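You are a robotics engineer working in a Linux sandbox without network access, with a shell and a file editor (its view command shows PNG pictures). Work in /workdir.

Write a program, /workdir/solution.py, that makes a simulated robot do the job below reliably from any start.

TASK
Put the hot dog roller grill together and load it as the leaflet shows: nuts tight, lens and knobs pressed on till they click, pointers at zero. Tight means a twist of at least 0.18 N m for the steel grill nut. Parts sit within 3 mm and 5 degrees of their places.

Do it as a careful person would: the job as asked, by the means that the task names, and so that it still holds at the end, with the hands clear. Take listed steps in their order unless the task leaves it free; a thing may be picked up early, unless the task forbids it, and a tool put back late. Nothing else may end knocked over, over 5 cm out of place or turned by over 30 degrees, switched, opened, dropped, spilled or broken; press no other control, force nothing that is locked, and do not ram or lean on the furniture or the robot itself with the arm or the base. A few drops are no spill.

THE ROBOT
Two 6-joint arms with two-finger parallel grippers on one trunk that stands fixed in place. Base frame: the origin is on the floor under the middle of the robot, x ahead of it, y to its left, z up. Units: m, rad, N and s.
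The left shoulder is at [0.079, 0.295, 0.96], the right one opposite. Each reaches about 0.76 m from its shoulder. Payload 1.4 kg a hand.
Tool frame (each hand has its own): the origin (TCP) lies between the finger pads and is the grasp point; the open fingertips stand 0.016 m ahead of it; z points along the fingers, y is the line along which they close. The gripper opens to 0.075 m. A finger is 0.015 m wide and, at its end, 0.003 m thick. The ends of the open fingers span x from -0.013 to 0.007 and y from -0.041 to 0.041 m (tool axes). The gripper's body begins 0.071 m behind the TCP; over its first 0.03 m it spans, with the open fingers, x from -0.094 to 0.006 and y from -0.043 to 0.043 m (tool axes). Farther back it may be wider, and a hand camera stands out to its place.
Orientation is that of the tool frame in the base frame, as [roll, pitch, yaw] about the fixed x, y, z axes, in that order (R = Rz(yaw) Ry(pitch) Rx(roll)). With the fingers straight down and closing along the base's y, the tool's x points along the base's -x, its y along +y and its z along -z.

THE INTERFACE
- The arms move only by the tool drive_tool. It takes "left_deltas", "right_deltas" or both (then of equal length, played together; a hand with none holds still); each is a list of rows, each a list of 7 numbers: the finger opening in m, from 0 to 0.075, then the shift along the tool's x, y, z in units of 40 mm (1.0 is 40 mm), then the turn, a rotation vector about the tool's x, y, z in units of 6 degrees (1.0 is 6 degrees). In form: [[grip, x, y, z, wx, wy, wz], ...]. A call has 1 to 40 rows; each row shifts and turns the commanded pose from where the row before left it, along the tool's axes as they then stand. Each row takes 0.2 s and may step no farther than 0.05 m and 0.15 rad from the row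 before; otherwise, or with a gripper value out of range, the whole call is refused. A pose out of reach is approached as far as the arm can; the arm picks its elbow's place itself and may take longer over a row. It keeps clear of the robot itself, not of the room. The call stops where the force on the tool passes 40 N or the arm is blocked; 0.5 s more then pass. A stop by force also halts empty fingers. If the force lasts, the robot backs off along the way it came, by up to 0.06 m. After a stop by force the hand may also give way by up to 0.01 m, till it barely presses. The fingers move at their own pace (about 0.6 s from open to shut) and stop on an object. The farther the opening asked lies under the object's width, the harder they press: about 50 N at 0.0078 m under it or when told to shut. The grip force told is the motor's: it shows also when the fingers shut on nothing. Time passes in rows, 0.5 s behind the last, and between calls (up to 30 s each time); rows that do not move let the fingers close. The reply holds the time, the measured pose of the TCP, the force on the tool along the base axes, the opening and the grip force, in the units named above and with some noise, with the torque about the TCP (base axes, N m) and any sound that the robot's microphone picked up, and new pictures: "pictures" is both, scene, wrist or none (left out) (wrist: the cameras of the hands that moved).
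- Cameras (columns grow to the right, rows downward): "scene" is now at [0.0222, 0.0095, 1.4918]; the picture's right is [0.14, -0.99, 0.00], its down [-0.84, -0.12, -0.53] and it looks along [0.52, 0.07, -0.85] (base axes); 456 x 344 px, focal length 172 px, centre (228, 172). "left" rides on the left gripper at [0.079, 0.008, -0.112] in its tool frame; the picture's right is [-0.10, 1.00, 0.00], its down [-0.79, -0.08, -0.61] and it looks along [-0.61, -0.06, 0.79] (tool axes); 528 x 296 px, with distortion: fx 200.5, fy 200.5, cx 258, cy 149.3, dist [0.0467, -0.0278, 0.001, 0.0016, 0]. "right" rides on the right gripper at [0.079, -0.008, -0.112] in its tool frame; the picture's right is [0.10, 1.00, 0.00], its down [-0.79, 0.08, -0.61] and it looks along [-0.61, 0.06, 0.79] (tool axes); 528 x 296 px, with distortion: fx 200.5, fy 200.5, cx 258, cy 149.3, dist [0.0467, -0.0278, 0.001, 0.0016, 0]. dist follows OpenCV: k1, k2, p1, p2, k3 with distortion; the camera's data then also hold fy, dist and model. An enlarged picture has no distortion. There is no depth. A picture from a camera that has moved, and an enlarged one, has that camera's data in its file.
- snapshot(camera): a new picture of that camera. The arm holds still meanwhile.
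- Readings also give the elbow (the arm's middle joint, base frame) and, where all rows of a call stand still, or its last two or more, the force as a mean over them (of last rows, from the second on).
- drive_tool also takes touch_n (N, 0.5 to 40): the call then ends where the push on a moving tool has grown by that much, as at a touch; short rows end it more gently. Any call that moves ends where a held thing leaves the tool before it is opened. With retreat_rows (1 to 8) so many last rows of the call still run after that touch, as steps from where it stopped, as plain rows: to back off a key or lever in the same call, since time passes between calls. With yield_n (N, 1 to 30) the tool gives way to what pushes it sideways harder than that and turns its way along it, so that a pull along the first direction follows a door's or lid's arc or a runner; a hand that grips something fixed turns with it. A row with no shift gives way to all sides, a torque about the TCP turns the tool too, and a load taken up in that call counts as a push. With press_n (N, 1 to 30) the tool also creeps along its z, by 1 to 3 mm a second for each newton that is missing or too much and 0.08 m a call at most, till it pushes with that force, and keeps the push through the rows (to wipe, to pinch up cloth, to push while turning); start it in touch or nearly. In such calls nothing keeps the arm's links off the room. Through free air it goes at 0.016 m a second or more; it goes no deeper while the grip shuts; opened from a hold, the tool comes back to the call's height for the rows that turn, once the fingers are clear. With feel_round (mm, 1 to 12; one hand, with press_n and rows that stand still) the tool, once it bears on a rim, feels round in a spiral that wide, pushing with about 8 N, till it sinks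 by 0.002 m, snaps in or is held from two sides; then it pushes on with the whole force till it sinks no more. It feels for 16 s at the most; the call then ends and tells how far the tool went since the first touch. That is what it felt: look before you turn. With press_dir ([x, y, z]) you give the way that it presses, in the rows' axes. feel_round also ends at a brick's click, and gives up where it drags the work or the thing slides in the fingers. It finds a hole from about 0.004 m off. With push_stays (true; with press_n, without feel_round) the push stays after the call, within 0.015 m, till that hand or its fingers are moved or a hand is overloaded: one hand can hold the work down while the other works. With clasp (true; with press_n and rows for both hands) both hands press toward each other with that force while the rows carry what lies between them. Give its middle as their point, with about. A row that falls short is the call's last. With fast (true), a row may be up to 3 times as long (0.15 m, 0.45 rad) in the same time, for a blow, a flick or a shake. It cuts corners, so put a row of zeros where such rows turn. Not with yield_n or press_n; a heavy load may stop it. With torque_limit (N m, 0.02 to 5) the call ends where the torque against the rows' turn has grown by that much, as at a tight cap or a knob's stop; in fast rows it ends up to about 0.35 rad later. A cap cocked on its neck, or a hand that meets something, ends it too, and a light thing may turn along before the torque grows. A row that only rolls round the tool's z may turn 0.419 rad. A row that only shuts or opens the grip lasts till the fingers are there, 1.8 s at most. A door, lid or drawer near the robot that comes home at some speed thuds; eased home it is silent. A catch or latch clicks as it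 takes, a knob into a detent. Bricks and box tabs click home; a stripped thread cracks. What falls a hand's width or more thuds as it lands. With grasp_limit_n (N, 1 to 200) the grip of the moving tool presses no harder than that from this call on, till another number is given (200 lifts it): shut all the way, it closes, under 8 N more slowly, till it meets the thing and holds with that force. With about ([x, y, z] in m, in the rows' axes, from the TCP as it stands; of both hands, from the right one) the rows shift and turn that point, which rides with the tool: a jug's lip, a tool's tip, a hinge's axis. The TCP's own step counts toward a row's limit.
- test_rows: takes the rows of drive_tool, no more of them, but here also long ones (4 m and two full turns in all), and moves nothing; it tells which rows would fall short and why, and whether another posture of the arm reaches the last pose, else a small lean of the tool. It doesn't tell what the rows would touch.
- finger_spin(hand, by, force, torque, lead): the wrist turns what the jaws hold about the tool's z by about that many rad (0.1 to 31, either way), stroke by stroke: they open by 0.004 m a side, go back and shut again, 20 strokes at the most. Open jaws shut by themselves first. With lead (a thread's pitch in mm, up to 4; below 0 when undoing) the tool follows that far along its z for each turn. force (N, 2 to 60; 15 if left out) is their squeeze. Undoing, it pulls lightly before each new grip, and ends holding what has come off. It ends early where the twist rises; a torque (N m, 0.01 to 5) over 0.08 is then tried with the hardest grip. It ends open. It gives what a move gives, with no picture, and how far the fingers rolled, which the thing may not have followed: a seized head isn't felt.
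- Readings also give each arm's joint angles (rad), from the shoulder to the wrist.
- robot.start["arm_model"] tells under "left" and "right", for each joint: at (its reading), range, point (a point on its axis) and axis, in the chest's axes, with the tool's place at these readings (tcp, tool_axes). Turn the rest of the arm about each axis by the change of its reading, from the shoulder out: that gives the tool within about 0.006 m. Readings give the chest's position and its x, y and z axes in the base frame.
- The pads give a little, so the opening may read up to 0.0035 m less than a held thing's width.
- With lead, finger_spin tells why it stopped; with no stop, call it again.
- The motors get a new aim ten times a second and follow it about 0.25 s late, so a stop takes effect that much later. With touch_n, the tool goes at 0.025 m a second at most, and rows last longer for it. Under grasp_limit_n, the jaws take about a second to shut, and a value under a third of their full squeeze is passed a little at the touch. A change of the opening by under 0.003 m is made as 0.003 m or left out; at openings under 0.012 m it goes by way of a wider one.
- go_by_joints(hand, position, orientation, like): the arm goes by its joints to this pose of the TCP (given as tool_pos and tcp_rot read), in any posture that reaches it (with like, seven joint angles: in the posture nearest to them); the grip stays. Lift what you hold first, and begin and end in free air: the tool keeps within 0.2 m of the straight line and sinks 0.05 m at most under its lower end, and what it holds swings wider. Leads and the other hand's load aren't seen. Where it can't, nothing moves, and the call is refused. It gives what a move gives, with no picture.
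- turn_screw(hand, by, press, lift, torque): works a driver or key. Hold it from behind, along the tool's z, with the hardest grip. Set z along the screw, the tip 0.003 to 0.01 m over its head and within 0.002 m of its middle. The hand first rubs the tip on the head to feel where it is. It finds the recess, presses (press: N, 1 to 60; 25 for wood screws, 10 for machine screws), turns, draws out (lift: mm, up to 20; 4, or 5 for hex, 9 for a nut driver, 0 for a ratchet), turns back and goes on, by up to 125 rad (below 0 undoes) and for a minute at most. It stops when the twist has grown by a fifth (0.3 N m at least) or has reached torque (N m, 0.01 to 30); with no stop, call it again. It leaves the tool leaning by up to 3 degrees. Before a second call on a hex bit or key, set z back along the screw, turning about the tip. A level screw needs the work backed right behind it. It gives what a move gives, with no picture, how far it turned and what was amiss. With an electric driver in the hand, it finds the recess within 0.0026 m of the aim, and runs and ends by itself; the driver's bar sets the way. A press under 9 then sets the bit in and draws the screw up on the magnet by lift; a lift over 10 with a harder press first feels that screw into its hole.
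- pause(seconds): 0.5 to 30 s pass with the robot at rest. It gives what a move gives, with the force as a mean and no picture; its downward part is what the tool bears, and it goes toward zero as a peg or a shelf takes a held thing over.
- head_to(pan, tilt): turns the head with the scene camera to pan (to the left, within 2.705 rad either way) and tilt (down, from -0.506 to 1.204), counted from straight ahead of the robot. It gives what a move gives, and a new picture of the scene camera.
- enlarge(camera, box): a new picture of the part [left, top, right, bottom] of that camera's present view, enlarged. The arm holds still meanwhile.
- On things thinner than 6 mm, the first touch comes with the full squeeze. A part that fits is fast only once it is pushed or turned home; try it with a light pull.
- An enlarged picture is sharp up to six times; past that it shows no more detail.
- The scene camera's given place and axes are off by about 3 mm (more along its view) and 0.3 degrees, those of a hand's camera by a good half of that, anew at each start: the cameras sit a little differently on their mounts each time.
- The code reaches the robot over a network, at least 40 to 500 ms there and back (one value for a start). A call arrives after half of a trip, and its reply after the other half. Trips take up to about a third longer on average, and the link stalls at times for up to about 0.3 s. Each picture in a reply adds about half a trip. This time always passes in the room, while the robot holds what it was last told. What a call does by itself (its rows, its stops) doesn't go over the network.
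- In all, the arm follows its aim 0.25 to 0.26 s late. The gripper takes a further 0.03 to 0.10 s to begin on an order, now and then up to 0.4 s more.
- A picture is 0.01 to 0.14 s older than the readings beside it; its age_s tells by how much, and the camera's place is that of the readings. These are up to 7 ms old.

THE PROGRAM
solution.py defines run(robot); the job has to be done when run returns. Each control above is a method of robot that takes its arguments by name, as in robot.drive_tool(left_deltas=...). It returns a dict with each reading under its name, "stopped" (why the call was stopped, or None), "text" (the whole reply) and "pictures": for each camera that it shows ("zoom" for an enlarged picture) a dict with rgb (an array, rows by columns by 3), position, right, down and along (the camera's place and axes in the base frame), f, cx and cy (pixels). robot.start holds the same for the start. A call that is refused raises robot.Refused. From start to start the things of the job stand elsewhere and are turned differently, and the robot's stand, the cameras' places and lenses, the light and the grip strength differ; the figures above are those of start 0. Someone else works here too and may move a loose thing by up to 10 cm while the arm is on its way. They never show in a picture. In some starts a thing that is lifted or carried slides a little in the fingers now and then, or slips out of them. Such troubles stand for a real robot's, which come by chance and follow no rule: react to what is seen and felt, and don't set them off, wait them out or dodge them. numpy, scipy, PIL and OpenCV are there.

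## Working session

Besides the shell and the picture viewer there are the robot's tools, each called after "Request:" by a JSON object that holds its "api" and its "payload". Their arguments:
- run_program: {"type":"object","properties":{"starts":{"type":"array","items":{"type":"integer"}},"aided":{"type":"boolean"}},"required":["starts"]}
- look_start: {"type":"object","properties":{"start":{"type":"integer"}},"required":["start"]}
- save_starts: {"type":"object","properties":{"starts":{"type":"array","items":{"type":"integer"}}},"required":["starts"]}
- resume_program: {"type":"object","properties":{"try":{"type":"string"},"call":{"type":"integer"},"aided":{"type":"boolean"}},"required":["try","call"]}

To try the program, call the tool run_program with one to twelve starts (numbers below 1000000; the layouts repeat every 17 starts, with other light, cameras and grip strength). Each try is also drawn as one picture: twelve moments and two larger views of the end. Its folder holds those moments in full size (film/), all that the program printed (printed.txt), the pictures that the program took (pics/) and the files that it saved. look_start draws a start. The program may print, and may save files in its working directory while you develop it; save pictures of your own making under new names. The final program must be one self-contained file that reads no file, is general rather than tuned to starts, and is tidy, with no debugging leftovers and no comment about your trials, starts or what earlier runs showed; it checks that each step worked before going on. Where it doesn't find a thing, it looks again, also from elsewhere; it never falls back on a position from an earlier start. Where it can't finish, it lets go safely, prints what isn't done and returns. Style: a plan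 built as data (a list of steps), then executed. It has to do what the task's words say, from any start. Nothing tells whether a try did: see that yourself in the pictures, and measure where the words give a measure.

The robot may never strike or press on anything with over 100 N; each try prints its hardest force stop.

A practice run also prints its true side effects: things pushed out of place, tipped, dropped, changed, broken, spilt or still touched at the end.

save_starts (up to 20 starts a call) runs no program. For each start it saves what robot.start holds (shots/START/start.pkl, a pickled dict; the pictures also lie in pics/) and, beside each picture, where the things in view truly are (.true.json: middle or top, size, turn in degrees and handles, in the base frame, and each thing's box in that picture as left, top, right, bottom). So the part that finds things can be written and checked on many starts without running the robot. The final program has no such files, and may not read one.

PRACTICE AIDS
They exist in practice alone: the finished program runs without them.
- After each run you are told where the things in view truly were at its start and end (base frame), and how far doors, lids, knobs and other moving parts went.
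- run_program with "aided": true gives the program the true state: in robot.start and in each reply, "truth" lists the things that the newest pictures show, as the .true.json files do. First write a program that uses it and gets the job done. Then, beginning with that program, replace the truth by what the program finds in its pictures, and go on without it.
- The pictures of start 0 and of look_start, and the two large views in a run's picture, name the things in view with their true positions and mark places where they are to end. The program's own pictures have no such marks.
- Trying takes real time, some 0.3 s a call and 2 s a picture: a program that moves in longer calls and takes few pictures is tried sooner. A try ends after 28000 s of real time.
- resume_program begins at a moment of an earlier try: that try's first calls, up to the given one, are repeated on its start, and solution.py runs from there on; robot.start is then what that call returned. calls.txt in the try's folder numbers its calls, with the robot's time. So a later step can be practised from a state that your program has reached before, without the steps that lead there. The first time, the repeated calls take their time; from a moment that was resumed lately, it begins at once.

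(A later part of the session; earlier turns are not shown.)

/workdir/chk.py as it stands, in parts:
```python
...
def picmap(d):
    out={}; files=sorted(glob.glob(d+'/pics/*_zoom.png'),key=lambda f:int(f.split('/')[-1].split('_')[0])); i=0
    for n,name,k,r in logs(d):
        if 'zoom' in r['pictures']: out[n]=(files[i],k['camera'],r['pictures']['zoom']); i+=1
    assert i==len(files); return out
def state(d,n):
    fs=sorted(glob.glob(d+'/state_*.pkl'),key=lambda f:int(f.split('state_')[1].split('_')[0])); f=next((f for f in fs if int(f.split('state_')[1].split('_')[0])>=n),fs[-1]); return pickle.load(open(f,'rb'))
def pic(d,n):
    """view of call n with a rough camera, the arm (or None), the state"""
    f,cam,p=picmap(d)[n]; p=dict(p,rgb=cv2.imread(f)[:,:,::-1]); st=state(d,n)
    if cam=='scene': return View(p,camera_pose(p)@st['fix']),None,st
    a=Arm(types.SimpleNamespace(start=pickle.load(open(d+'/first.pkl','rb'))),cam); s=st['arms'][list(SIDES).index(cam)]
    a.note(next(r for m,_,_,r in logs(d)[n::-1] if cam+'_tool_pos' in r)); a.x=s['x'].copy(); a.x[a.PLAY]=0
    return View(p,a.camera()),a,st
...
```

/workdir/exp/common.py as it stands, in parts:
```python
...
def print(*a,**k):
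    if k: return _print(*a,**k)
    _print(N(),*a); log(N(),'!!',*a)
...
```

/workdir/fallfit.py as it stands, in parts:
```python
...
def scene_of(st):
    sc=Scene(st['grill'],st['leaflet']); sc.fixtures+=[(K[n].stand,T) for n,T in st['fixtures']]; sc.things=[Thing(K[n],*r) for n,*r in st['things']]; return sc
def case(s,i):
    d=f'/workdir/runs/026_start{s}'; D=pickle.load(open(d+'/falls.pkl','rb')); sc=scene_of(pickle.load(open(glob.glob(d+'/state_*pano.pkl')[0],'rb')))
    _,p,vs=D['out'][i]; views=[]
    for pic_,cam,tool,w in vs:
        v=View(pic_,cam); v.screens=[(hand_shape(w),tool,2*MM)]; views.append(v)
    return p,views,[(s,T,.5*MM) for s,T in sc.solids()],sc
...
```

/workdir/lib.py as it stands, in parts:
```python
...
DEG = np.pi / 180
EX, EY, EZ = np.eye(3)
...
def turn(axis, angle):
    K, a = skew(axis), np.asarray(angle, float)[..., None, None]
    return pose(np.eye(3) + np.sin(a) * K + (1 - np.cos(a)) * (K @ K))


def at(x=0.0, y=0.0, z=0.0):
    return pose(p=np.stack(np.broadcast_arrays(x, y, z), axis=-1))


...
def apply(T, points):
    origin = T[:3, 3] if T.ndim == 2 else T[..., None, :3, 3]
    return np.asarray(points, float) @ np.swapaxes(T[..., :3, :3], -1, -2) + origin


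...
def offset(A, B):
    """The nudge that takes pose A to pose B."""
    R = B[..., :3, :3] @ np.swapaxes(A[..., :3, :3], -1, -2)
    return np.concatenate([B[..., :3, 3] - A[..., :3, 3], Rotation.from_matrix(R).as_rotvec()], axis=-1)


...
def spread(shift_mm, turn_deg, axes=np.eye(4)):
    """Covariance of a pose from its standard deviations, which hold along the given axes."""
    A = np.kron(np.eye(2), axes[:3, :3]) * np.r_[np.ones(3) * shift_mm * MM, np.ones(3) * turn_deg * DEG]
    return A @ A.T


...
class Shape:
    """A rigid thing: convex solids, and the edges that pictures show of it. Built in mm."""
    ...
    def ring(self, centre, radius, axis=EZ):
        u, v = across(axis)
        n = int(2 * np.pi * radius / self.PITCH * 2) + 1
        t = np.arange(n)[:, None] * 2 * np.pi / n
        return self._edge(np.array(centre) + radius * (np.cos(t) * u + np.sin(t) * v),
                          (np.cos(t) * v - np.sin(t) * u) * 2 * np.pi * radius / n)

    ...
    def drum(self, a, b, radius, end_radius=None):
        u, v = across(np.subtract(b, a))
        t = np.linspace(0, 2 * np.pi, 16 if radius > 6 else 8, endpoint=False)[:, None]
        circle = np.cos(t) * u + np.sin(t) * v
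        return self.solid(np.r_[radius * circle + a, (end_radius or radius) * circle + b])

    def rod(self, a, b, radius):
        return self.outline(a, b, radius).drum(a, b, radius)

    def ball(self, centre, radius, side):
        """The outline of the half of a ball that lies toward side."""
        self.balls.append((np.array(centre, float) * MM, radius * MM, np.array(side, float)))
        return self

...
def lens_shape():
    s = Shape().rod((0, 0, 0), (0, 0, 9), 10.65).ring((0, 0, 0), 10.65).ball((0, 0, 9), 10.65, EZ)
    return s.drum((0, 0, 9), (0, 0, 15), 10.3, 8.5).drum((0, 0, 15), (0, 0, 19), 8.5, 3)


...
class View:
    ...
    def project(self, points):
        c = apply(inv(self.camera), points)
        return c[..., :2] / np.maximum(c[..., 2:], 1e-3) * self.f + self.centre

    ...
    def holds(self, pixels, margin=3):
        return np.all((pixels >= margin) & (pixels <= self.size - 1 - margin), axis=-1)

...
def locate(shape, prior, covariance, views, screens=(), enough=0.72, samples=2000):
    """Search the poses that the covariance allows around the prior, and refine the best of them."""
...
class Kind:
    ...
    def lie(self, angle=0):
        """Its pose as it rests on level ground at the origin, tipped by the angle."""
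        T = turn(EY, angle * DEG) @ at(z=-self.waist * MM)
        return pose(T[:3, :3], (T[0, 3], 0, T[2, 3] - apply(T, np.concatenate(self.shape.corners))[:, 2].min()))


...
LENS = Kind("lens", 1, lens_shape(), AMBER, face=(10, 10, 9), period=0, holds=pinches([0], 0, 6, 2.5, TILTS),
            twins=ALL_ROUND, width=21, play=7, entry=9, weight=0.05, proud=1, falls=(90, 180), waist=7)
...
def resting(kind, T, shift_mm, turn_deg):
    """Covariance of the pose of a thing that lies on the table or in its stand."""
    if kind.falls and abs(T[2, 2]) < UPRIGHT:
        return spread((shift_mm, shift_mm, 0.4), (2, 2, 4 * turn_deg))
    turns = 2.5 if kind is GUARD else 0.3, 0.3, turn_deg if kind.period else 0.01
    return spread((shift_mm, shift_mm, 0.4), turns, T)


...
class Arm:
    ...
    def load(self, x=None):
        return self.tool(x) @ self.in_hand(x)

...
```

View /workdir/v/a.png

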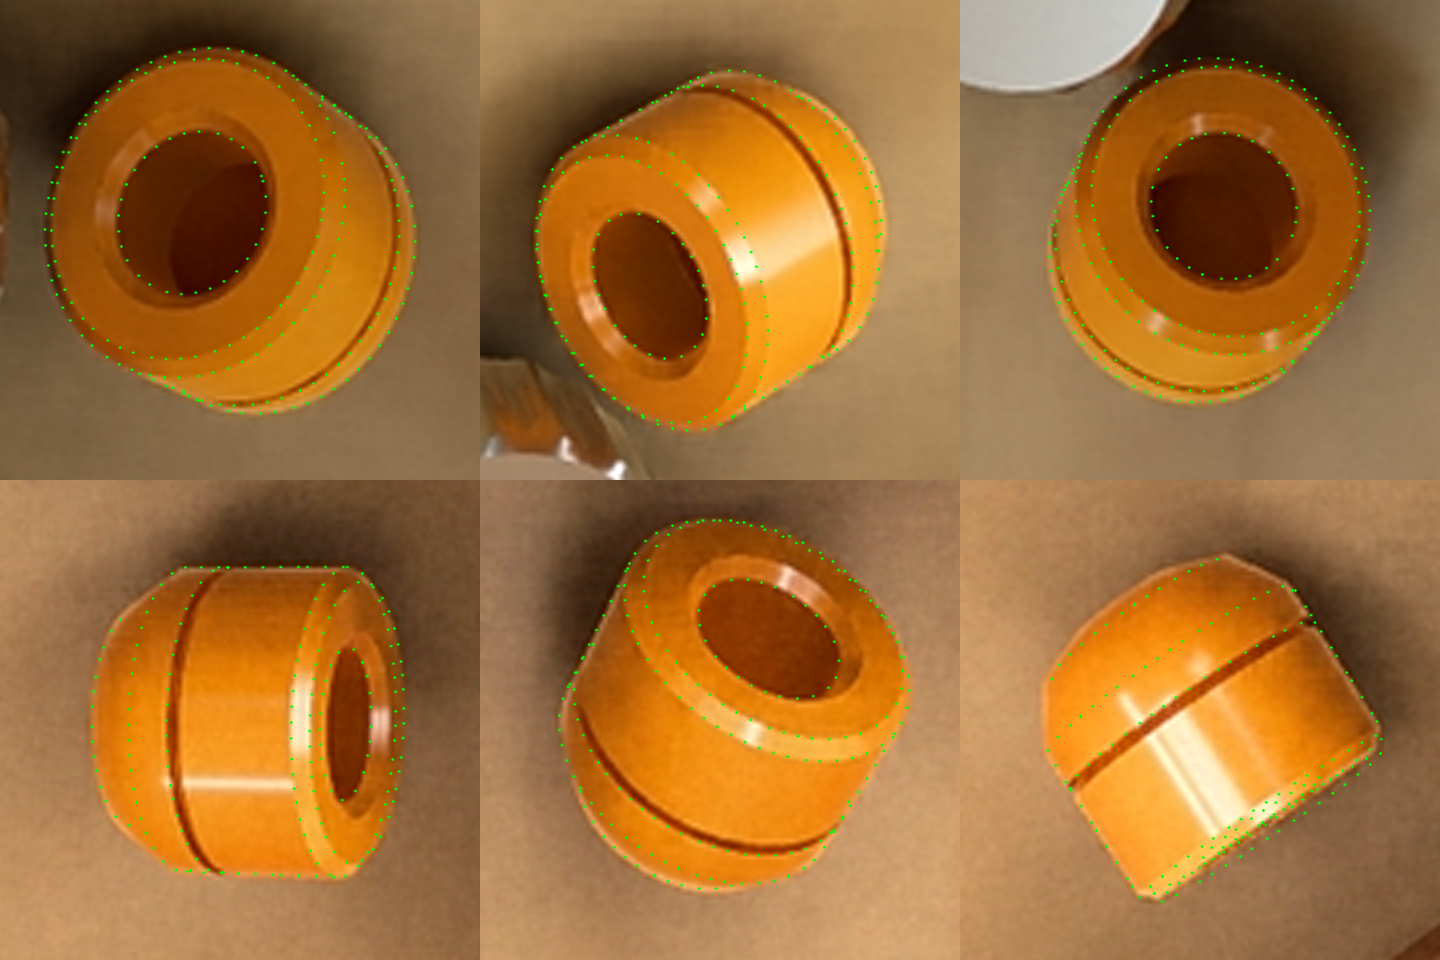

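```bash
cd /workdir && cat > /tmp/t2.py <<'E'
import sys,time,re; sys.path.insert(0,'/workdir')
from fallfit import *
def A(): return lens_shape()
def B(): return lens_shape().ring((0,0,0),5.3).ring((0,0,0),9.65)
def C():
    s=Shape().rod((0,0,0.9),(0,0,13),10.65).ball((0,0,11),10.65,EZ).drum((0,0,13),(0,0,17.6),10.3,7.5).drum((0,0,17.6),(0,0,19),7.5,2)
    return s.ring((0,0,.9),10.65).ring((0,0,.9),5.25).ring((0,0,10.4),10.65)
def D():
    s=Shape().rod((0,0,0.9),(0,0,13),10.65).drum((0,0,13),(0,0,17.6),10.6,7.5).drum((0,0,17.6),(0,0,19),7.5,2)
    return s.ring((0,0,.9),10.65).ring((0,0,.9),5.25).ring((0,0,10.4),10.65).ring((0,0,13.3),10.65)
def E():
    s=Shape().rod((0,0,0.9),(0,0,10.4),10.65).ball((0,0,10.4),10.65,EZ).drum((0,0,10.4),(0,0,17.6),10.3,7.5).drum((0,0,17.6),(0,0,19),7.5,2)
    return s.ring((0,0,.9),10.65).ring((0,0,.9),5.25)
M=dict(A=A(),B=B(),C=C(),D=D(),E=E())
for s,i in ((0,0),(10,0)):
    p,views,scr,sc=case(s,i)
    for k,sh in M.items():
        out={}
        for tip in (0,115,180):
            fits=[]
            for yaw in range(0,360 if tip%180 else 1,45):
                T=at(*p)@turn(EZ,yaw*DEG)@LENS.lie(tip); fits.append(locate(sh,T,spread((7,7,1.5),(6,6,16) if tip==115 else .5),views[1:],scr,samples=800))
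            f=max(fits,key=lambda f:f.share); out[tip]=(round(float(f.share),2),round(np.arccos(f.T[2,2])/DEG))
        print(s,k,out,(apply(f.T,(0,0,.009))*1e3).round(1))
# upright views
R={k:[] for k in M}
for d in glob.glob('/workdir/runs/024_start*'):
    st=state(d,0); T=next(t[1] for t in st['things'] if t[0]=='lens'); pm=picmap(d); sc=scene_of(st)
    for n in pm:
        if n<16 and pm[n][1]=='scene':
            v,_,_=pic(d,n)
            if n>6 and v.holds(v.project(T[:3,3]),25):
                for k,sh in M.items(): R[k].append(('head',locate(sh,T,resting(LENS,T,2,1),[v],enough=1,samples=400).share))
    for f in glob.glob(d+'/chk_*.pkl'):
        if pickle.load(open(f,'rb'))[0]=='lens':
            c=load(f)
            for k,sh in M.items(): ft=locate(sh,c.prior,spread((.4,.4,2),(1,1,.01)),c.views,c.screens,enough=1,samples=400); R[k].append(('chk',ft.share,offset(c.prior,ft.T)[2]*1e3))
for k,r in R.items(): print(k,'head',np.round([x[1] for x in r if x[0]=='head'],2),'chk',np.round([x[1] for x in r if x[0]=='chk'],2),np.round([x[2] for x in r if x[0]=='chk'],1))
E
python3 /tmp/t2.py
```

```text
0 A {0: (0.37, 0), 115: (0.57, 117), 180: (0.36, 180)} [408.  -17.3 748. ]
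0 B {0: (0.43, 0), 115: (0.52, 123), 180: (0.29, 180)} [408.  -17.3 748. ]
0 C {0: (0.35, 0), 115: (0.6, 122), 180: (0.35, 180)} [407.9 -17.3 748.9]
0 D {0: (0.38, 0), 115: (0.64, 122), 180: (0.36, 180)} [407.9 -17.3 748.7]
0 E {0: (0.39, 0), 115: (0.57, 121), 180: (0.27, 180)} [408.  -17.3 749. ]
10 A {0: (0.35, 0), 115: (0.61, 111), 180: (0.24, 180)} [416.7 196.3 749.2]
10 B {0: (0.35, 0), 115: (0.59, 110), 180: (0.21, 180)} [417.4 194.5 747.9]
10 C {0: (0.29, 0), 115: (0.64, 110), 180: (0.23, 180)} [418.1 194.6 747.4]
10 D {0: (0.28, 0), 115: (0.66, 110), 180: (0.25, 180)} [420.6 194.6 746.6]
10 E {0: (0.28, 0), 115: (0.64, 110), 180: (0.24, 180)} [418.  194.8 747.8]
A head [0.91 0.93 0.91 0.89 0.91 0.92 0.92] chk [0.87 0.86 0.9  0.84 0.87 0.82 0.84 0.75 0.79 0.89] [1.3 1.1 0.7 1.2 1.5 1.1 1.  1.7 1.1 1. ]
B head [0.91 0.93 0.91 0.89 0.92 0.92 0.92] chk [0.87 0.86 0.9  0.84 0.86 0.83 0.84 0.75 0.79 0.9 ] [1.2 1.1 0.7 1.2 1.5 1.1 1.  1.7 1.1 1. ]
C head [0.72 0.72 0.71 0.72 0.7  0.72 0.71] chk [0.78 0.67 0.82 0.75 0.74 0.75 0.76 0.61 0.7  0.79] [-0.5 -0.7 -1.   0.  -0.   0.  -0.   0.   0.1 -0.8]
D head [0.62 0.66 0.71 0.66 0.61 0.63 0.62] chk [0.67 0.65 0.71 0.75 0.71 0.72 0.71 0.6  0.68 0.71] [ 0.  -0.2 -0.3 -0.7 -0.2 -0.5 -0.7  0.1 -0.4 -0.2]
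E head [0.89 0.9  0.9  0.84 0.89 0.89 0.89] chk [0.84 0.84 0.85 0.86 0.87 0.85 0.85 0.73 0.82 0.85] [-0.  -0.4 -0.6 -0.   0.4  0.1 -0.   1.   0.  -0.1]
```

```bash
cd /workdir; wc -l src/*; cat src/j_job.py | head -420
```

```text
   108 src/a_geom.py
   128 src/b_shape.py
   177 src/c_kit.py
   218 src/d_vision.py
    84 src/e_kinematics.py
   205 src/f_kinds.py
   245 src/g_arm.py
    74 src/h_head.py
   439 src/i_scene.py
   640 src/j_job.py
    40 src/k_plan.py
    43 src/kin0.py
  2401 total
# ---------------------------------------------------------------- looking for things with the head

class Lookout:
    """Builds the scene from the head's pictures, and keeps it up to date."""

    def __init__(self, robot):
        self.robot, self.head, self.scene = robot, Head(robot), None
        self.arms = [Arm(robot, side) for side in SIDES]

    def travel(self, arm, q):
        """Swing an arm to the given joint angles, with the other one out of its way."""
        for other in self.arms:
            if other is not arm and not other.held and min(norm(other.q - PARKED), norm(other.q - RAISED)) > 0.2:
                other.swing(route(self.scene, other, PARKED), 0.035)
        arm.swing(route(self.scene, arm, q), 0.025 if arm.held else 0.035)

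    def bulk(self):
        """The parts of the robot, as screens for the head's views."""
        return [(shape, np.eye(4), 0.008) for shape in (CHEST, *[arm.shape() for arm in self.arms])]

    def head_screens(self):
        placed = [(thing.kind.shape, thing.T) for thing in self.scene.things if thing.placed]
        return [(shape, T, 0.002) for shape, T in self.scene.solids()[:2] + placed] + self.bulk()

    def clear_view(self, points):
        """Take the arms out of the head's way."""
        for arm in self.arms:
            postures = arm.q, PARKED, RAISED
            hidden = [arm_shape(arm.side, q).hides(self.head.wide.camera[:3, 3], points, 0.01).mean() for q in postures]
            best = np.argmin(np.add(hidden, (0, 0.01, 0.02)))
            if best:
                self.travel(arm, postures[best])

    def panorama(self):
        self.clear_view(self.scene.spots()[::37])
        return stitch(self.head.tiles(self.scene.leaflet), self.scene.leaflet, (-0.42, 0.24), (-0.6, 0.6))

    def survey(self):
        """Find the grill and all the parts."""
        for arm in self.arms:
            arm.swing([PARKED], 0.035)
        grill = self.head.find_grill()
        self.scene = Scene(grill, self.head.find_leaflet(grill))
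        view, screens = self.panorama(), self.head_screens()
        self.first_view = view
        for kind in KINDS:
            for T in search(kind, view, self.scene.spots(), screens, kind.count):
                self.scene.things.append(Thing(kind, T, resting(kind, T, 2.5, 1.5)))
                self.scene.fixtures += [(kind.stand, level(T, T[2, 3]))] if kind.stand else []

    def sight(self, kind, view, spots, screens):
        """Add to the scene a thing of the kind that a view shows at one of the spots. Returns it, or None."""
        stands = self.scene.stands(kind)
        for T in search(kind, view, spots, screens, 1, stands):
            thing = Thing(kind, T, resting(kind, T, 3, 2), unsure=bool(kind.falls))
            if stands and not any(in_row(T, place) for place in stands):
                ray = T[:3, 3] - view.camera[:3, 3]
                lower = ray * (kind.lie()[2, 3] - kind.rest * MM) / ray[2]
                thing.T = shifted(T, lower * (self.scene.room(thing, shifted(T, lower)[None], MM)[0] > 0))
                thing.doubt += spread((0, 0, 2), (0, 2, 0), T)
                thing.doubt[:3, :3] += 0.3 * np.outer(lower, lower)
            self.scene.things.append(thing)
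            return thing
        return None

    def find_again(self, thing):
        """Look for a thing near where it was, and return it. If it isn't there, it is lost until a wider search."""
        scene, middle = self.scene, level(thing.T, TABLE_Z)[:3, 3]
        self.clear_view(padded(middle, 0.1))
        scene.things.remove(thing)
        scene.mistakes += [thing.T] * (thing.misses > 2)
        spots = scene.spots()
        found = self.sight(thing.kind, self.head.view(padded(middle, 0.2)), spots[norm(spots - middle) < 0.15],
                           self.head_screens())
        if found and norm(offset(thing.T, found.T)[:2]) < 0.008:
            found.misses = thing.misses
        return found

    def overview(self):
        """The head's view of the grill, with its camera set right by the grill's edges."""
        grill = self.scene.grill
        view = self.head.view(padded(apply(grill, np.concatenate(GRILL.corners)), 0.01))
        view.screens = self.bulk()
        parts = [(thing.kind.shape, thing.T, MM) for thing in self.scene.things if thing.placed]
        fit = locate(GRILL, grill, spread(2, 0.3), [view], parts, enough=0.45)
        if fit.share < 0.25 and fit.count > 60:
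            raise Trouble("the grill isn't where it was")
        view.camera = grill @ inv(fit.T) @ view.camera
        return view

    def follow_grill(self):
        """Find the grill again, if it has been moved."""
        grill = self.scene.grill
        for _ in range(2):
            with suppress(Trouble):
                return self.overview()
            self.clear_view(padded(grill[:3, 3], 0.15))
        view = self.head.view(padded(grill[:3, 3], 0.25))
        fit = locate(GRILL, grill, spread((50, 50, 0.5), (0.1, 0.1, 8)), [view], self.bulk(), samples=12000)
        if fit.share > 0.35:
            self.scene.move_grill(level(fit.T, TABLE_Z))


# ---------------------------------------------------------------- handling things

class Hands(Lookout):
    """Takes things up and puts them down, guided by the hands' cameras."""

    # Where to aim at each try to seat a part: mm along and across the camera's view.
    SEEKING = (0, 0), (0, 0), (1.2, 0), (-1.2, 0), (0, 1.2), (0, -1.2), (2.4, 0), (-2.4, 0)

    def __init__(self, robot):
        super().__init__(robot)
        self.thing = None  # the one that is being fetched or carried

    def travel_to(self, arm, tool):
        self.travel(arm, arm.solve(tool)[0])

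    def hover(self, arm, target, tilt, roll, far):
        """Point the open hand at a target from about so far, tilted away from the shoulder and rolled (degrees)."""
        toward = np.arctan2(*(target - shoulder(arm.side))[1::-1])
        more, back = grid(np.arange(0, 31, 5), np.arange(0, 0.3, 0.03))
        tools = (at(*target) @ turn(EZ, toward) @ FINGERS_DOWN @ turn(EY, -(tilt + more) * DEG)
                 @ turn(EZ, roll * DEG) @ at(z=-far - back))
        q, room = arm.solve(tools)
        able = (room > 0.01) & off_body(arm.side, q) & (self.scene.clearance(arm, q, 0.075, 0.05) > 0.045)
        if able.any():
            arm.opening = 0.075
            self.travel(arm, q[np.where(able, more / 200 + back, np.inf).argmin()])

    # -- looking with the hands

    def screens(self, arm, but=()):
        """All that may hide something from a hand's camera, except for the given things and shapes."""
        near = [(hand_shape(arm.width), arm.tool())] + ([(arm.held.kind.shape, arm.load())] if arm.held else [])
        return ([(shape, T, 2 * MM) for shape, T in near if shape not in but]
                + [(shape, T, 0.5 * MM) for shape, T in self.scene.solids([arm.held, *but]) if shape not in but])

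    def see_grill(self, arm, view, **search):
        """Correct an arm by the grill's edges. Where many should show but don't fit, its errors are sought anew."""
        grill, screens, known = self.scene.grill, self.screens(arm, [GRILL]), arm.P.copy()
        plain = len(view.visible(GRILL, grill, screens)[0]) > 150
        fit = arm.observe(GRILL, lambda x: grill, [view], spread(0.1, 0.03), screens, 0.35 + 0.08 * plain, **search)
        if plain and not fit:
            self.overview()
            arm.P[arm.BASE, arm.BASE] += spread(8, 0.8)
            fit = arm.observe(GRILL, lambda x: grill, [view], spread(0.1, 0.03), screens, 0.5, samples=5000)
            arm.P = arm.P if fit else known
        return fit

    def calibrate(self, arm):
        """Learn where the hand's camera sits, and how the arm's readings differ from its true pose."""
        if arm.calibrated:
            return
        target, fits = apply(self.scene.grill, (-0.02, 0, 0.05)), []
        for stance in ((25, 0, 0.22), (40, 60, 0.15), (25, -60, 0.15)):
            self.hover(arm, target, *stance)
            if not any(fits):
                view = arm.view(apply(arm.tool(), finger_points(arm.width)[:70]), 2)
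                arm.observe(finger_outlines(arm.width), arm.tool, [view], spread(0.3, 0.2))
                self.see_grill(arm, arm.view(padded(target, 0.25)), samples=5000)
            fits.append(self.see_grill(arm, arm.view(apply(self.scene.grill, np.concatenate(GRILL.corners)))))
        if not any(fits):
            raise Trouble(f"the {arm.side} hand's camera doesn't make out the grill")
        arm.calibrated = True

    def see_thing(self, arm, thing):
        kind = thing.kind
        view = arm.view(padded(apply(thing.T, kind.shape.surface()), 0.012))
        fit = arm.observe(kind.shape, lambda x: thing.T, [view], thing.doubt, self.screens(arm, [thing]),
                          kind.plain - 0.05 * thing.misses)
        if not fit:
            thing.misses += 1
            raise Trouble(f"the {kind.name} isn't where it was")
        thing.T = fit.T @ pointing(kind, view, fit.T)

    def see_held(self, arm, view=None):
        """Look how the load sits in the fingers, where it may have slid."""
        kind = arm.held.kind
        view = view or arm.view(padded(apply(arm.load(), kind.shape.surface()), 0.008))
        screens = [screen for screen in self.screens(arm) if screen[0] is not kind.shape]
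        for slide in (1, 2.5, 7):
            arm.P[arm.GRIP, arm.GRIP] += spread((2, 0, 2), (0, 2.5 if kind.period else 1.5, 0)) * slide ** 2
            if arm.observe(kind.shape, arm.load, [view], spread(0.05, 0.03), screens, kind.plain, enough=0.9):
                arm.grip = arm.grip if arm.held.fallen() else arm.grip @ pointing(kind, view, arm.load())
                return
        arm.set_grip(arm.in_hand(), spread(2, 2))
        raise Trouble(f"the {kind.name} doesn't show in the fingers as it should")

    def see_from_above(self, arm):
        """Let the head tell where the load is along its length, which the hand's camera sees end on."""
        along = np.r_[0.0015 * arm.in_hand()[:3, 0], 0, 0, 0]
        arm.P[arm.GRIP, arm.GRIP] += np.outer(along, along)
        arm.observe(arm.held.kind.shape, arm.load, [self.overview()], spread(0.6, 0.4), riding=False, enough=1)

    def aim_at(self, arm, goal):
        """Look at the load and at the grill around its goal."""
        view = arm.view(padded(apply(np.array([arm.load(), goal]), arm.held.kind.shape.surface()), 0.025))
        self.see_held(arm, view)
        self.see_grill(arm, view)

    def look_around(self, kind, target, far, radius):
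        """Look with a hand, from so far, for a thing of the kind near a target. Returns it, or None."""
        arm = min(self.arms, key=lambda arm: norm(target - shoulder(arm.side)))
        self.calibrate(arm)
        self.hover(arm, target, 15, 0, far)
        view, spots = arm.view(padded(target, radius)), self.scene.spots()
        spots = spots[view.holds(view.project(spots), 20) & (norm(spots - target) < 1.5 * radius)]
        return self.sight(kind, view, spots, self.screens(arm))

    def find(self, kind):
        """The loose things of a kind. If none is known, the head searches the table, and then the hands do."""
        scene = self.scene
        if not scene.loose(kind):
            self.sight(kind, self.panorama(), scene.spots(), self.head_screens())
        y, x = grid((0.12, -0.12, 0.36, -0.36), (-0.25, -0.02))
        stands = [T[:3, 3] for T in scene.stands(kind)[:1]]
        for target in [*stands, *apply(scene.leaflet, np.c_[x, y, 0 * x])]:
            if not scene.loose(kind):
                self.look_around(kind, target, 0.25, 0.18)
        for thing in scene.loose(kind):
            if thing.unsure:
                scene.things.remove(thing)
                found = self.look_around(kind, level(thing.T, TABLE_Z + 0.01)[:3, 3], 0.05, 0.04)
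                if found:
                    found.unsure, found.misses = False, thing.misses
                else:
                    scene.mistakes.append(thing.T)
        if not scene.loose(kind):
            raise Trouble(f"no {kind.name} is to be seen")
        return scene.loose(kind)

    # -- getting hold of a thing

    def fetch(self, kind, home):
        """Get a thing of the kind into a hand that can put it at home. Returns that arm."""
        for done in range(10):
            plan = plan_fetch(self.scene, self.arms, self.find(kind), home, 2 * done)
            if not plan:
                self.thing = self.scene.loose(kind)[0]
                self.thing.misses += 2
                break
            arms = [part.arm for part in (plan.first, plan.second) if part] if isinstance(plan, Relay) else [plan.arm]
            if all(arm.calibrated for arm in arms):
                with suppress(Replan):
                    {Grasp: self.pick, Relay: self.relay, Pull: self.pull}[type(plan)](plan)
            for arm in arms:
                self.calibrate(arm)
            if arms[-1].held:
                return arms[-1]
        raise Trouble(f"no hand gets hold of the {kind.name}")

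    def approach(self, arm, thing, tool, opening):
        """Bring the hand over a pose on a thing and look. Returns that pose as the thing truly lies."""
        self.thing, on_thing, arm.opening = thing, inv(thing.T) @ tool, opening
        self.travel_to(arm, arm.above(tool, 0.045))
        self.see_thing(arm, thing)
        change, tool = offset(tool, thing.T @ on_thing), thing.T @ on_thing
        spoilt = norm(change[:3]) > 0.015 or norm(change[3:]) > 15 * DEG or arm.solve(tool)[1] < 3 * MM
        if spoilt and not any(other.held for other in self.arms):
            raise Replan(f"the {thing.kind.name} lies otherwise")
        return tool

    def pull(self, pull):
        arm, thing = pull.arm, pull.thing
        start, before = self.approach(arm, thing, pull.start, 0), thing.T
        arm.settle(arm.above(start, 0.016), 1.5, 3, 2, 3)
        arm.settle(start, 2.5, 2, 3, 2)
        for share in (0.33, 0.67, 1):
            miss = arm.move(shifted(start, share * pull.way), 0.005, push=-pull.push * EZ)
            arm.correct(miss * (1, 1, 1, 0, 0, 0), 0.5)
        arm.move(shifted(start, pull.way), 0.005)
        arm.relax()
        arm.move(shifted(arm.tool(), 0.03 * EZ - 0.004 * unit(pull.way)))
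        thing.T = pull.end
        found = self.find_again(thing)
        if found and norm(offset(before, found.T)[:3]) < norm(offset(before, pull.end)[:3]) / 4:
            self.scene.vain += [start] * 4

    def take_hold(self, grasp):
        """Shut the fingers on a thing where it lies."""
        arm, thing, kind = grasp.arm, grasp.thing, grasp.thing.kind
        opening = self.scene.opening_for(arm, arm.solve(grasp.tool)[0], thing) if thing.astray else thing.opening() * MM
        tool = self.approach(arm, thing, grasp.tool, opening)
        self.scene.vain.append(tool)
        arm.correct(arm.move(arm.above(tool, 0.02)))
        for higher in np.add((0, 2.5), thing.astray * kind.shallower) * MM:
            arm.settle(shifted(tool, higher * EZ), 1.5, 1.2, 1.0, 3 if thing.astray else 5)
            miss = offset(np.eye(4), inv(tool) @ arm.tool()) * (1, 0, 1, 0, 1, 0)
            if norm(miss[:3]) > 0.006 + higher:
                raise Trouble(f"the fingers don't get down to the {kind.name}")
            arm.jaws(0, grasp_limit_n=kind.squeeze)
            if arm.width < (kind.width + 3) * MM:
                break
            arm.jaws(opening)
        if not arm.grips(kind):
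            thing.misses += 2
            raise Trouble(f"the fingers missed the {kind.name}")
        self.scene.vain.pop()
        arm.held, arm.sounds, thing.placed = thing, "", False
        arm.set_grip(inv(grasp.hold @ nudged(np.eye(4), miss)), spread((1, 0.6, 1), (1.5, 2, 1.5)))

    def pick(self, grasp, giver=None):
        """Take a thing up from where it lies, or from the other hand."""
        arm, thing = grasp.arm, grasp.thing
        self.take_hold(grasp)
        if giver:
            self.release(giver)
            self.travel(giver, PARKED)
        arm.lead, height = np.zeros(6), 0.035 + thing.astray * thing.kind.entry * MM / 2
        arm.move(arm.above(arm.tool(), height), 0.008)
        thing.astray = thing.fast = False
        self.see_held(arm)

    def relay(self, relay):
        giver, thing = relay.first.arm, relay.first.thing
        self.pick(relay.first)
        if not relay.in_air:
            self.set_down(giver, relay.tool @ inv(relay.first.hold))
            return None if relay.second else self.find_again(thing)
        self.travel_to(giver, relay.tool)
        self.see_held(giver)
        thing.doubt = spread(3, 1.5)
        with self.scene.supposing(thing, giver.load(), giver.shape()):
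            grasp = plan_grasp(self.scene, thing, relay.second)
            if not grasp:
                raise Trouble(f"the other hand can't take the {thing.kind.name} over")
            self.pick(grasp, giver)

    # -- putting it down

    def goal_for(self, arm, home):
        """Among the load's poses at home that look alike, the best for the arm; None if it reaches none."""
        tool, cost = rate_drops(self.scene, arm, arm.held, home, inv(arm.in_hand())[None], least=1, brushing=20)
        return nearest_twin(arm.held.kind, home, tool[0] @ arm.in_hand()) if np.isfinite(cost[0]) else None

    def set_down(self, arm, place):
        def over(height):
            return arm.above(place @ inv(arm.in_hand()), height * MM)

        thing = arm.held
        self.travel_to(arm, over(35))
        with suppress(Trouble):
            self.see_held(arm)
        arm.settle(over(24), 1.5, 3, 1.5, 2)
        self.lower(arm, over, 22, 0)
        self.release(arm)
        thing.T = shifted(place, (thing.T - place)[:3, 3] * (1, 1, 0))
        thing.doubt = resting(thing.kind, thing.T, 3, 2)

    def lay_aside(self, arm, for_good=False):
        """Put the load back where it lay, or else on a free place nearby."""
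        thing = arm.held
        places = [thing.T] if thing.T[2, 3] < TABLE_Z + 0.03 else []
        if for_good or not thing.kind.stand:
            free = self.scene.places(thing, arm.load()[:, 3])
            places += list(free[np.argsort(norm(offset(arm.load(), free) * np.repeat((1, 0.05), 3)))[:800:4]])
        for place in places:
            goal = self.goal_for(arm, place)
            if goal is not None:
                return self.set_down(arm, goal)

    def seat(self, arm, home):
        """Bring the load over its home and let it down there."""
        thing, kind, goal = arm.held, arm.held.kind, self.goal_for(arm, home)
        if goal is None:
            raise Trouble(f"the {kind.name} can't be brought to its place as it is held")
        ahead = unit((goal @ inv(arm.in_hand()))[:3, 0] * (1, 1, 0))

        def over(height):
            aside = np.dot(self.SEEKING[thing.blocks % len(self.SEEKING)], [ahead, np.cross(EZ, ahead)])
            aside -= (kind is WIENER) * (aside @ goal[:3, 0]) * goal[:3, 0]
            return shifted(goal, (aside + height * EZ) * MM) @ inv(arm.in_hand())

        self.travel_to(arm, over(kind.entry + 24))
        for _ in range(3):
            self.aim_at(arm, goal)
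            arm.correct(arm.move(over(kind.entry + 11)), 0.8)
            arm.settle(over(kind.entry + 5), 1.5, 2.5, 0.8, 3)
            self.aim_at(arm, goal)
            if kind in (PAN, GUARD, WIENER):
                self.see_from_above(arm)
            arm.settle(over(kind.entry + 3), 0.7, 2.5, 0.5)
            if norm(offset(arm.tool(), over(0))[:2]) < 2.5 * MM:
                down = not kind.entry or self.lower(arm, over, kind.entry, kind.proud)
                if down and (not kind.slack or self.feel_middle(arm, goal[:3, 0], kind.slack)):
                    thing.fast = arm.heard_snap()
                    return
                thing.blocks += 1
            arm.move(over(kind.entry + 22), 0.008)
        raise Trouble(f"the {kind.name} doesn't go into its place")

    def lower(self, arm, over, height, floor):
        """Let the load down to the floor height in steps, pushing a little where it lags. False if it is blocked."""
        push, moment = 0, arm.moment
        while push < 5 and norm(arm.moment - moment) < 0.35:
            goal = max(height - 7, floor)
            miss = arm.move(over(goal), 0.003, push=-push * EZ)
            height, before = goal - miss[2] / MM, height
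            if arm.heard_snap() or height < floor + 1.5 and push > arm.held.kind.weight:
                break
            push += 1.2 * (before - height < 3 or goal == floor)
            arm.correct(miss * SIDEWAYS, 0 if push else 0.5)
        return arm.heard_snap() or height < floor + 2.5 and norm(miss[:2]) < 4.5 * MM

    def feel_middle(self, arm, way, slack):
        """Slide the load to the wall at each end, and then to the middle. False if the walls aren't felt."""
        start, stops = shifted(arm.tool(), MM * EZ), []
        for side in SIGNS:
            miss = arm.move(shifted(start, side * (slack + 7) * MM * way), 0.003, push=1.5 * side * way)
            stops.append(side * (slack + 7) - miss[:3] @ way / MM)
        felt = abs(stops[0] - stops[1] - 2 * slack) < 3.5
        arm.settle(shifted(start, felt * np.mean(stops) * MM * way), 0.7, 2, 2, 5)
        return felt

    def release(self, arm):
        """Open the fingers as far as there is room, and lift the hand off."""
        thing = arm.held
        thing.T, arm.held = arm.load(), None
        with suppress(Trouble):
```

```bash
cd /workdir; sed -n 420,640p src/j_job.py; cat src/k_plan.py
```

```text
        with suppress(Trouble):
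            arm.relax()
        arm.jaws(self.scene.opening_for(arm, arm.q, thing), grasp_limit_n=200)
        arm.move(arm.above(arm.tool(), 0.035), 0.008)

    # -- seeing whether it sits

    def measure(self, thing, home, views, screens):
        """Find in the views where a thing lies that should be at home. Returns the nudge by which it is off."""
        kind, goal = thing.kind, nearest_twin(thing.kind, home, thing.T)
        seated = spread((1.5, 1.5, 0.7), (0.7, 0.7, 1.5)) if kind.period else spread((0.4, 0.4, 2), (1, 1, 0.01))
        doubts = seated + (kind is WIENER) * spread((2.5, 0, 0), 0, home), spread((12, 12, 5), 5)
        fits = [locate(kind.shape, goal, doubt, views, screens, enough=1) for doubt in doubts]
        shares = [fit.share * (fit.count > 10) for fit in fits]
        loose = int(shares[0] < kind.plain - 0.05 or shares[1] > shares[0] + 0.12)
        fit, thing.doubt = fits[loose], doubts[loose]
        if shares[loose] < kind.plain - 0.05:
            raise Trouble(f"the {kind.name} isn't at its place")
        thing.T = fit.T @ pointing(kind, views[0], fit.T)
        return offset(goal, thing.T)

    def check(self, arm, thing, home):
        """Look with the hand and the head whether a thing sits at home."""
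        view = arm.view(padded(apply(home, thing.kind.shape.surface()), 0.03))
        self.see_grill(arm, view)
        miss = self.measure(thing, home, [view, self.overview()], self.screens(arm, [thing]))
        far, askew = norm(miss[:3]) / MM, norm(miss[3:]) / DEG
        if far > thing.kind.leeway or askew > 4.2:
            raise Trouble(f"the {thing.kind.name} sits {far:.1f} mm and {askew:.1f} degrees off")
        thing.T = nearest_twin(thing.kind, home, thing.T)

    def look_down(self, thing, home):
        """Measure with the head alone, which sees both ends of a long thing."""
        self.clear_view(apply(home, thing.kind.shape.surface()))
        screens = [(shape, T, 0.5 * MM) for shape, T in self.scene.solids([thing])]
        return self.measure(thing, home, [self.overview()], screens)


# ---------------------------------------------------------------- the steps of the job

class Job(Hands):
    SNAP_PUSHES = 7, 11, 14, 17, 20, 23, 26, 29  # N
    TIGHT = 0.3  # N m over the friction of a free nut; the task asks for 0.18

    def home(self, step):
        return self.scene.grill @ at(*np.multiply(step.place[:3], MM)) @ turn(EZ, step.place[3] * DEG)

    def carry_out(self, step, tries=8):
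        """Put a part at the step's place and fasten it, trying again after each mishap."""
        self.thing, self.scene.vain = None, []
        for done in range(tries):
            try:
                if not (self.thing and self.thing.placed):
                    self.put(step)
                return getattr(self, step.fasten)(step, self.thing) if step.fasten else None
            except (Trouble, self.robot.Refused) as trouble:
                print(f"{step.name}: {trouble}")
            with suppress(Trouble, self.robot.Refused):
                self.recover(keep_hold=done % 2 == 0)
        raise Trouble("it went wrong too often")

    def put(self, step):
        """Put a loose part at the step's place."""
        kind, home = step.kind, self.home(step)
        arm = next((arm for arm in self.arms if arm.held), None) or self.fetch(kind, shifted(home, step.drop * MM * EZ))
        thing = arm.held
        self.seat(arm, shifted(home, step.drop * MM * EZ))
        thing.astray = True
        self.release(arm)
        if kind is not WIENER:
            self.check(arm, thing, shifted(home, (0 if thing.fast else kind.proud) * MM * EZ))
        thing.placed, thing.astray = True, False

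    def centre(self, step, thing):
        """Slide a thing that nothing guides until it sits at home, asking a little less after each slide."""
        kind, home = thing.kind, self.home(step)
        while True:
            thing.placed, thing.astray = False, True
            miss = self.look_down(thing, home)
            slide = miss[:3] @ home[:3, 0] * home[:3, 0]
            thing.placed = norm(miss[:3] - slide) < 3.5 * MM and norm(miss[3:]) < 4.2 * DEG
            thing.T = shifted(nearest_twin(kind, home, thing.T), slide) if thing.placed else thing.T
            if thing.placed and norm(slide) < min(1.6 + 0.3 * thing.slides, 2.8) * MM:
                thing.astray = False
                return
            thing.slides += 1
            grasp = least(plan_grasp(self.scene, thing, Choice(arm, kind.holds, rate_holds(kind.holds)))
                          for arm in self.arms if arm.calibrated and thing.placed)
            if not grasp or thing.slides % 6 == 0:
                thing.placed = False
                raise Trouble(f"the {kind.name} sits {norm(miss[:3]) / MM:.1f} mm off")
            self.take_hold(grasp)
            grasp.arm.settle(shifted(grasp.arm.tool(), -slide), 0.6, 2.5, 2)
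            self.release(grasp.arm)

    def tighten(self, step, nut):
        """Screw a nut down, stroke by stroke, until it holds against the twist that makes it tight."""
        nut.T = shifted(self.home(step), MM * EZ)
        arm, tools = max([(arm, plan_strokes(self.scene, arm, nut)) for arm in self.arms], key=lambda p: len(p[1]))
        if len(tools) < 3:
            raise Trouble("no hand can turn the nut")
        self.calibrate(arm)
        arm.opening = 0.05
        self.travel_to(arm, arm.above(tools[0], 0.03))
        self.see_grill(arm, arm.view(padded(nut.T[:3, 3], 0.07)))
        arm.settle(tools[0], 1.5, 2, 1.5, 3)
        free, stiff = [0.05], False
        for _ in range(8 * 45 // (len(tools) - 1)):
            if stiff and self.wring(arm, nut, self.TIGHT + np.median(free)):
                self.lift_off(arm, 0.05)
                return self.check(arm, nut, self.home(step))
            stiff = not stiff and not self.stroke(arm, nut, tools, free)
            reached = norm(offset(tools, arm.tool())[:, 3:]).argmin()
            miss = arm.follow(0.05, tools[reached::-1])
            arm.correct(miss, 0.4)
            if norm(miss[:3]) > 0.005:
                arm.settle(tools[0], 2, 3, 2, 3)
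        raise Trouble("the nut doesn't get tight")

    def stroke(self, arm, nut, tools, free):
        """Give a nut one stroke with a light grip, and note the twist among the free ones. False if it resists."""
        try:
            miss = arm.follow(0, tools[1:], -1.5 * EZ, grasp_limit_n=24, torque_limit=0.15)
        except Trouble:
            return False
        if not arm.grips(NUT):
            raise Trouble("the fingers missed the nut")
        free.append(arm.twist_about(nut.T[:3, 3]))
        return free[-1] < np.median(free) + 0.1 and norm(miss[:2]) < 0.004

    def wring(self, arm, nut, twist):
        """Turn a nut on in small steps with the hardest grip. True once it has held against the twist."""
        arm.jaws(0, grasp_limit_n=200)
        if not arm.grips(NUT):
            raise Trouble("the fingers missed the nut")
        arm.relax()
        start, felt = inv(nut.T) @ arm.tool(), []
        for angle in np.arange(1, 30) * 1.2 * DEG:
            arm.move(nut.T @ turn(EZ, -angle) @ start)
            felt.append(arm.twist_about(nut.T[:3, 3]))
            if min(felt[-2:]) > twist - 0.05 and felt[-1] > twist:
                return True
            if len(felt) > 6 and max(felt[-4:]) < twist / 2.5:
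                break
        return False

    def press(self, step, thing):
        """Press a part onto its post with the shut fingertips until it snaps, unless it has done so as it went on."""
        if thing.fast:
            return
        home, thing.placed, thing.astray = self.home(step), False, True
        top = apply(home, (0, 0, np.concatenate(thing.kind.shape.corners)[:, 2].max() + thing.kind.proud * MM))
        plan = least(plan_press(self.scene, arm, thing, top) for arm in self.arms)
        if not plan:
            raise Trouble(f"no hand can press the {thing.kind.name} on")
        arm, tool = plan.arm, plan.tool
        self.calibrate(arm)
        arm.opening = 0
        self.travel_to(arm, arm.above(tool, 0.025))
        self.see_grill(arm, arm.view(padded(top, 0.07)))
        arm.settle(arm.above(tool, 0.006), 1, 2.5, 1.5, 4)
        arm.sounds = ""
        for _ in range(4):
            miss = arm.move(tool, 0.005, push=-3 * EZ)
            if norm(miss[:2]) < 2 * MM:
                break
            arm.correct(miss * SIDEWAYS, 1)
            arm.move(arm.above(tool, 0.008))
        for push in self.SNAP_PUSHES:
            miss = arm.move(tool, 0.005, push=-push * EZ)
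            if arm.heard_snap() or norm(miss[:2]) > 0.008:
                break
            arm.correct(miss * SIDEWAYS, 0.5)
        arm.move(tool, 0.012)
        arm.move(arm.above(tool, 0.035))
        if not arm.heard_snap():
            self.scene.vain.append(tool)
            raise Trouble(f"the {thing.kind.name} hasn't clicked")
        self.check(arm, thing, home)
        thing.placed, thing.astray, thing.fast = True, False, True

    # -- after a mishap

    def lift_off(self, arm, opening):
        """Stop pushing, set the fingers and raise the hand."""
        with suppress(Trouble):
            arm.relax()
        arm.jaws(opening, **{"grasp_limit_n": 200} if opening else {})
        arm.move(arm.above(arm.tool(), 0.035), 0.008)

    def recover(self, keep_hold):
        """Take the hands clear of the work, and look for what is no longer where it was."""
        for arm in self.arms:
            if arm.held:
                with suppress(Trouble):
                    arm.jaws(0)
                if not arm.grips(arm.held.kind):
                    arm.held.T, arm.held = arm.load(), None
            if arm.tool()[2, 3] < TABLE_Z + 0.15:
                around = not arm.held and arm.width > MM
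                self.lift_off(arm, max(arm.opening, arm.width + 0.008 * (arm.squeeze > 1)) if around else 0)
        self.follow_grill()
        thing, holding = self.thing, [arm for arm in self.arms if arm.held]
        if holding and not keep_hold:
            self.lay_aside(holding[0])
        elif not holding and thing in self.scene.things and not thing.placed:
            if thing.astray and 0 < thing.misses < 5:
                with suppress(Trouble):
                    return self.look_down(thing, thing.T)
            if thing.misses or not thing.astray:
                self.find_again(thing)

    def withdraw(self):
        """Set down what the hands still hold, and take them clear."""
        for arm in self.arms if self.scene else ():
            with suppress(Trouble, self.robot.Refused):
                if arm.held:
                    self.lay_aside(arm, for_good=True)
                self.travel(arm, PARKED)


# ---------------------------------------------------------------- the plan

@dataclass
class Step:
    """Put a part of a kind at a place in the grill's frame (mm, degrees), and fasten it."""
    name: str
    kind: Kind
    place: tuple
    fasten: str = ""  # the method of Job that fastens it
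    drop: float = 0  # how far over its place it is aimed at


def make_plan():
    sides = ("left", 1), ("right", -1)
    return [
        Step("drip pan", PAN, (BED_X, 0, DECK_Z, 90)),
        *[Step(f"roller {i + 1}", ROLLER, (x, 0, AXLE_Z, 90)) for i, x in enumerate(SLOT_XS[::-1])],
        *[Step(f"{side} axle cover", COVER, (BED_X, j * STUD_Y, WALL_Z, 0)) for side, j in sides],
        *[Step(f"{side} nut", NUT, (BED_X, j * STUD_Y, WALL_Z + COVER_HEIGHT, 0), "tighten") for side, j in sides],
        Step("lens", LENS, (SHAFT_X, 0, DECK_Z, 0), "press"),
        *[Step(f"{side} knob", KNOB, (SHAFT_X, j * SHAFT_Y, DECK_Z, 0), "press") for side, j in sides],
        Step("splash guard", GUARD, (BRACKET_X, 0, DECK_Z + 2, 90)),
        *[Step(f"wiener {i + 1}", WIENER, (x - 15, 0, 90.7, 90), "centre", 5) for i, x in enumerate(SLOT_XS[:0:-1])],
    ]


def run(robot):
    job, plan = Job(robot), make_plan()
    try:
        job.survey()
        while plan:
            job.carry_out(plan[0])
            plan.pop(0)
        print("The grill is put together and loaded.")
    except (Trouble, robot.Refused) as trouble:
        print(f"Stopped: {trouble}. Not done: {', '.join(step.name for step in plan)}.")
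    finally:
        job.withdraw()
```

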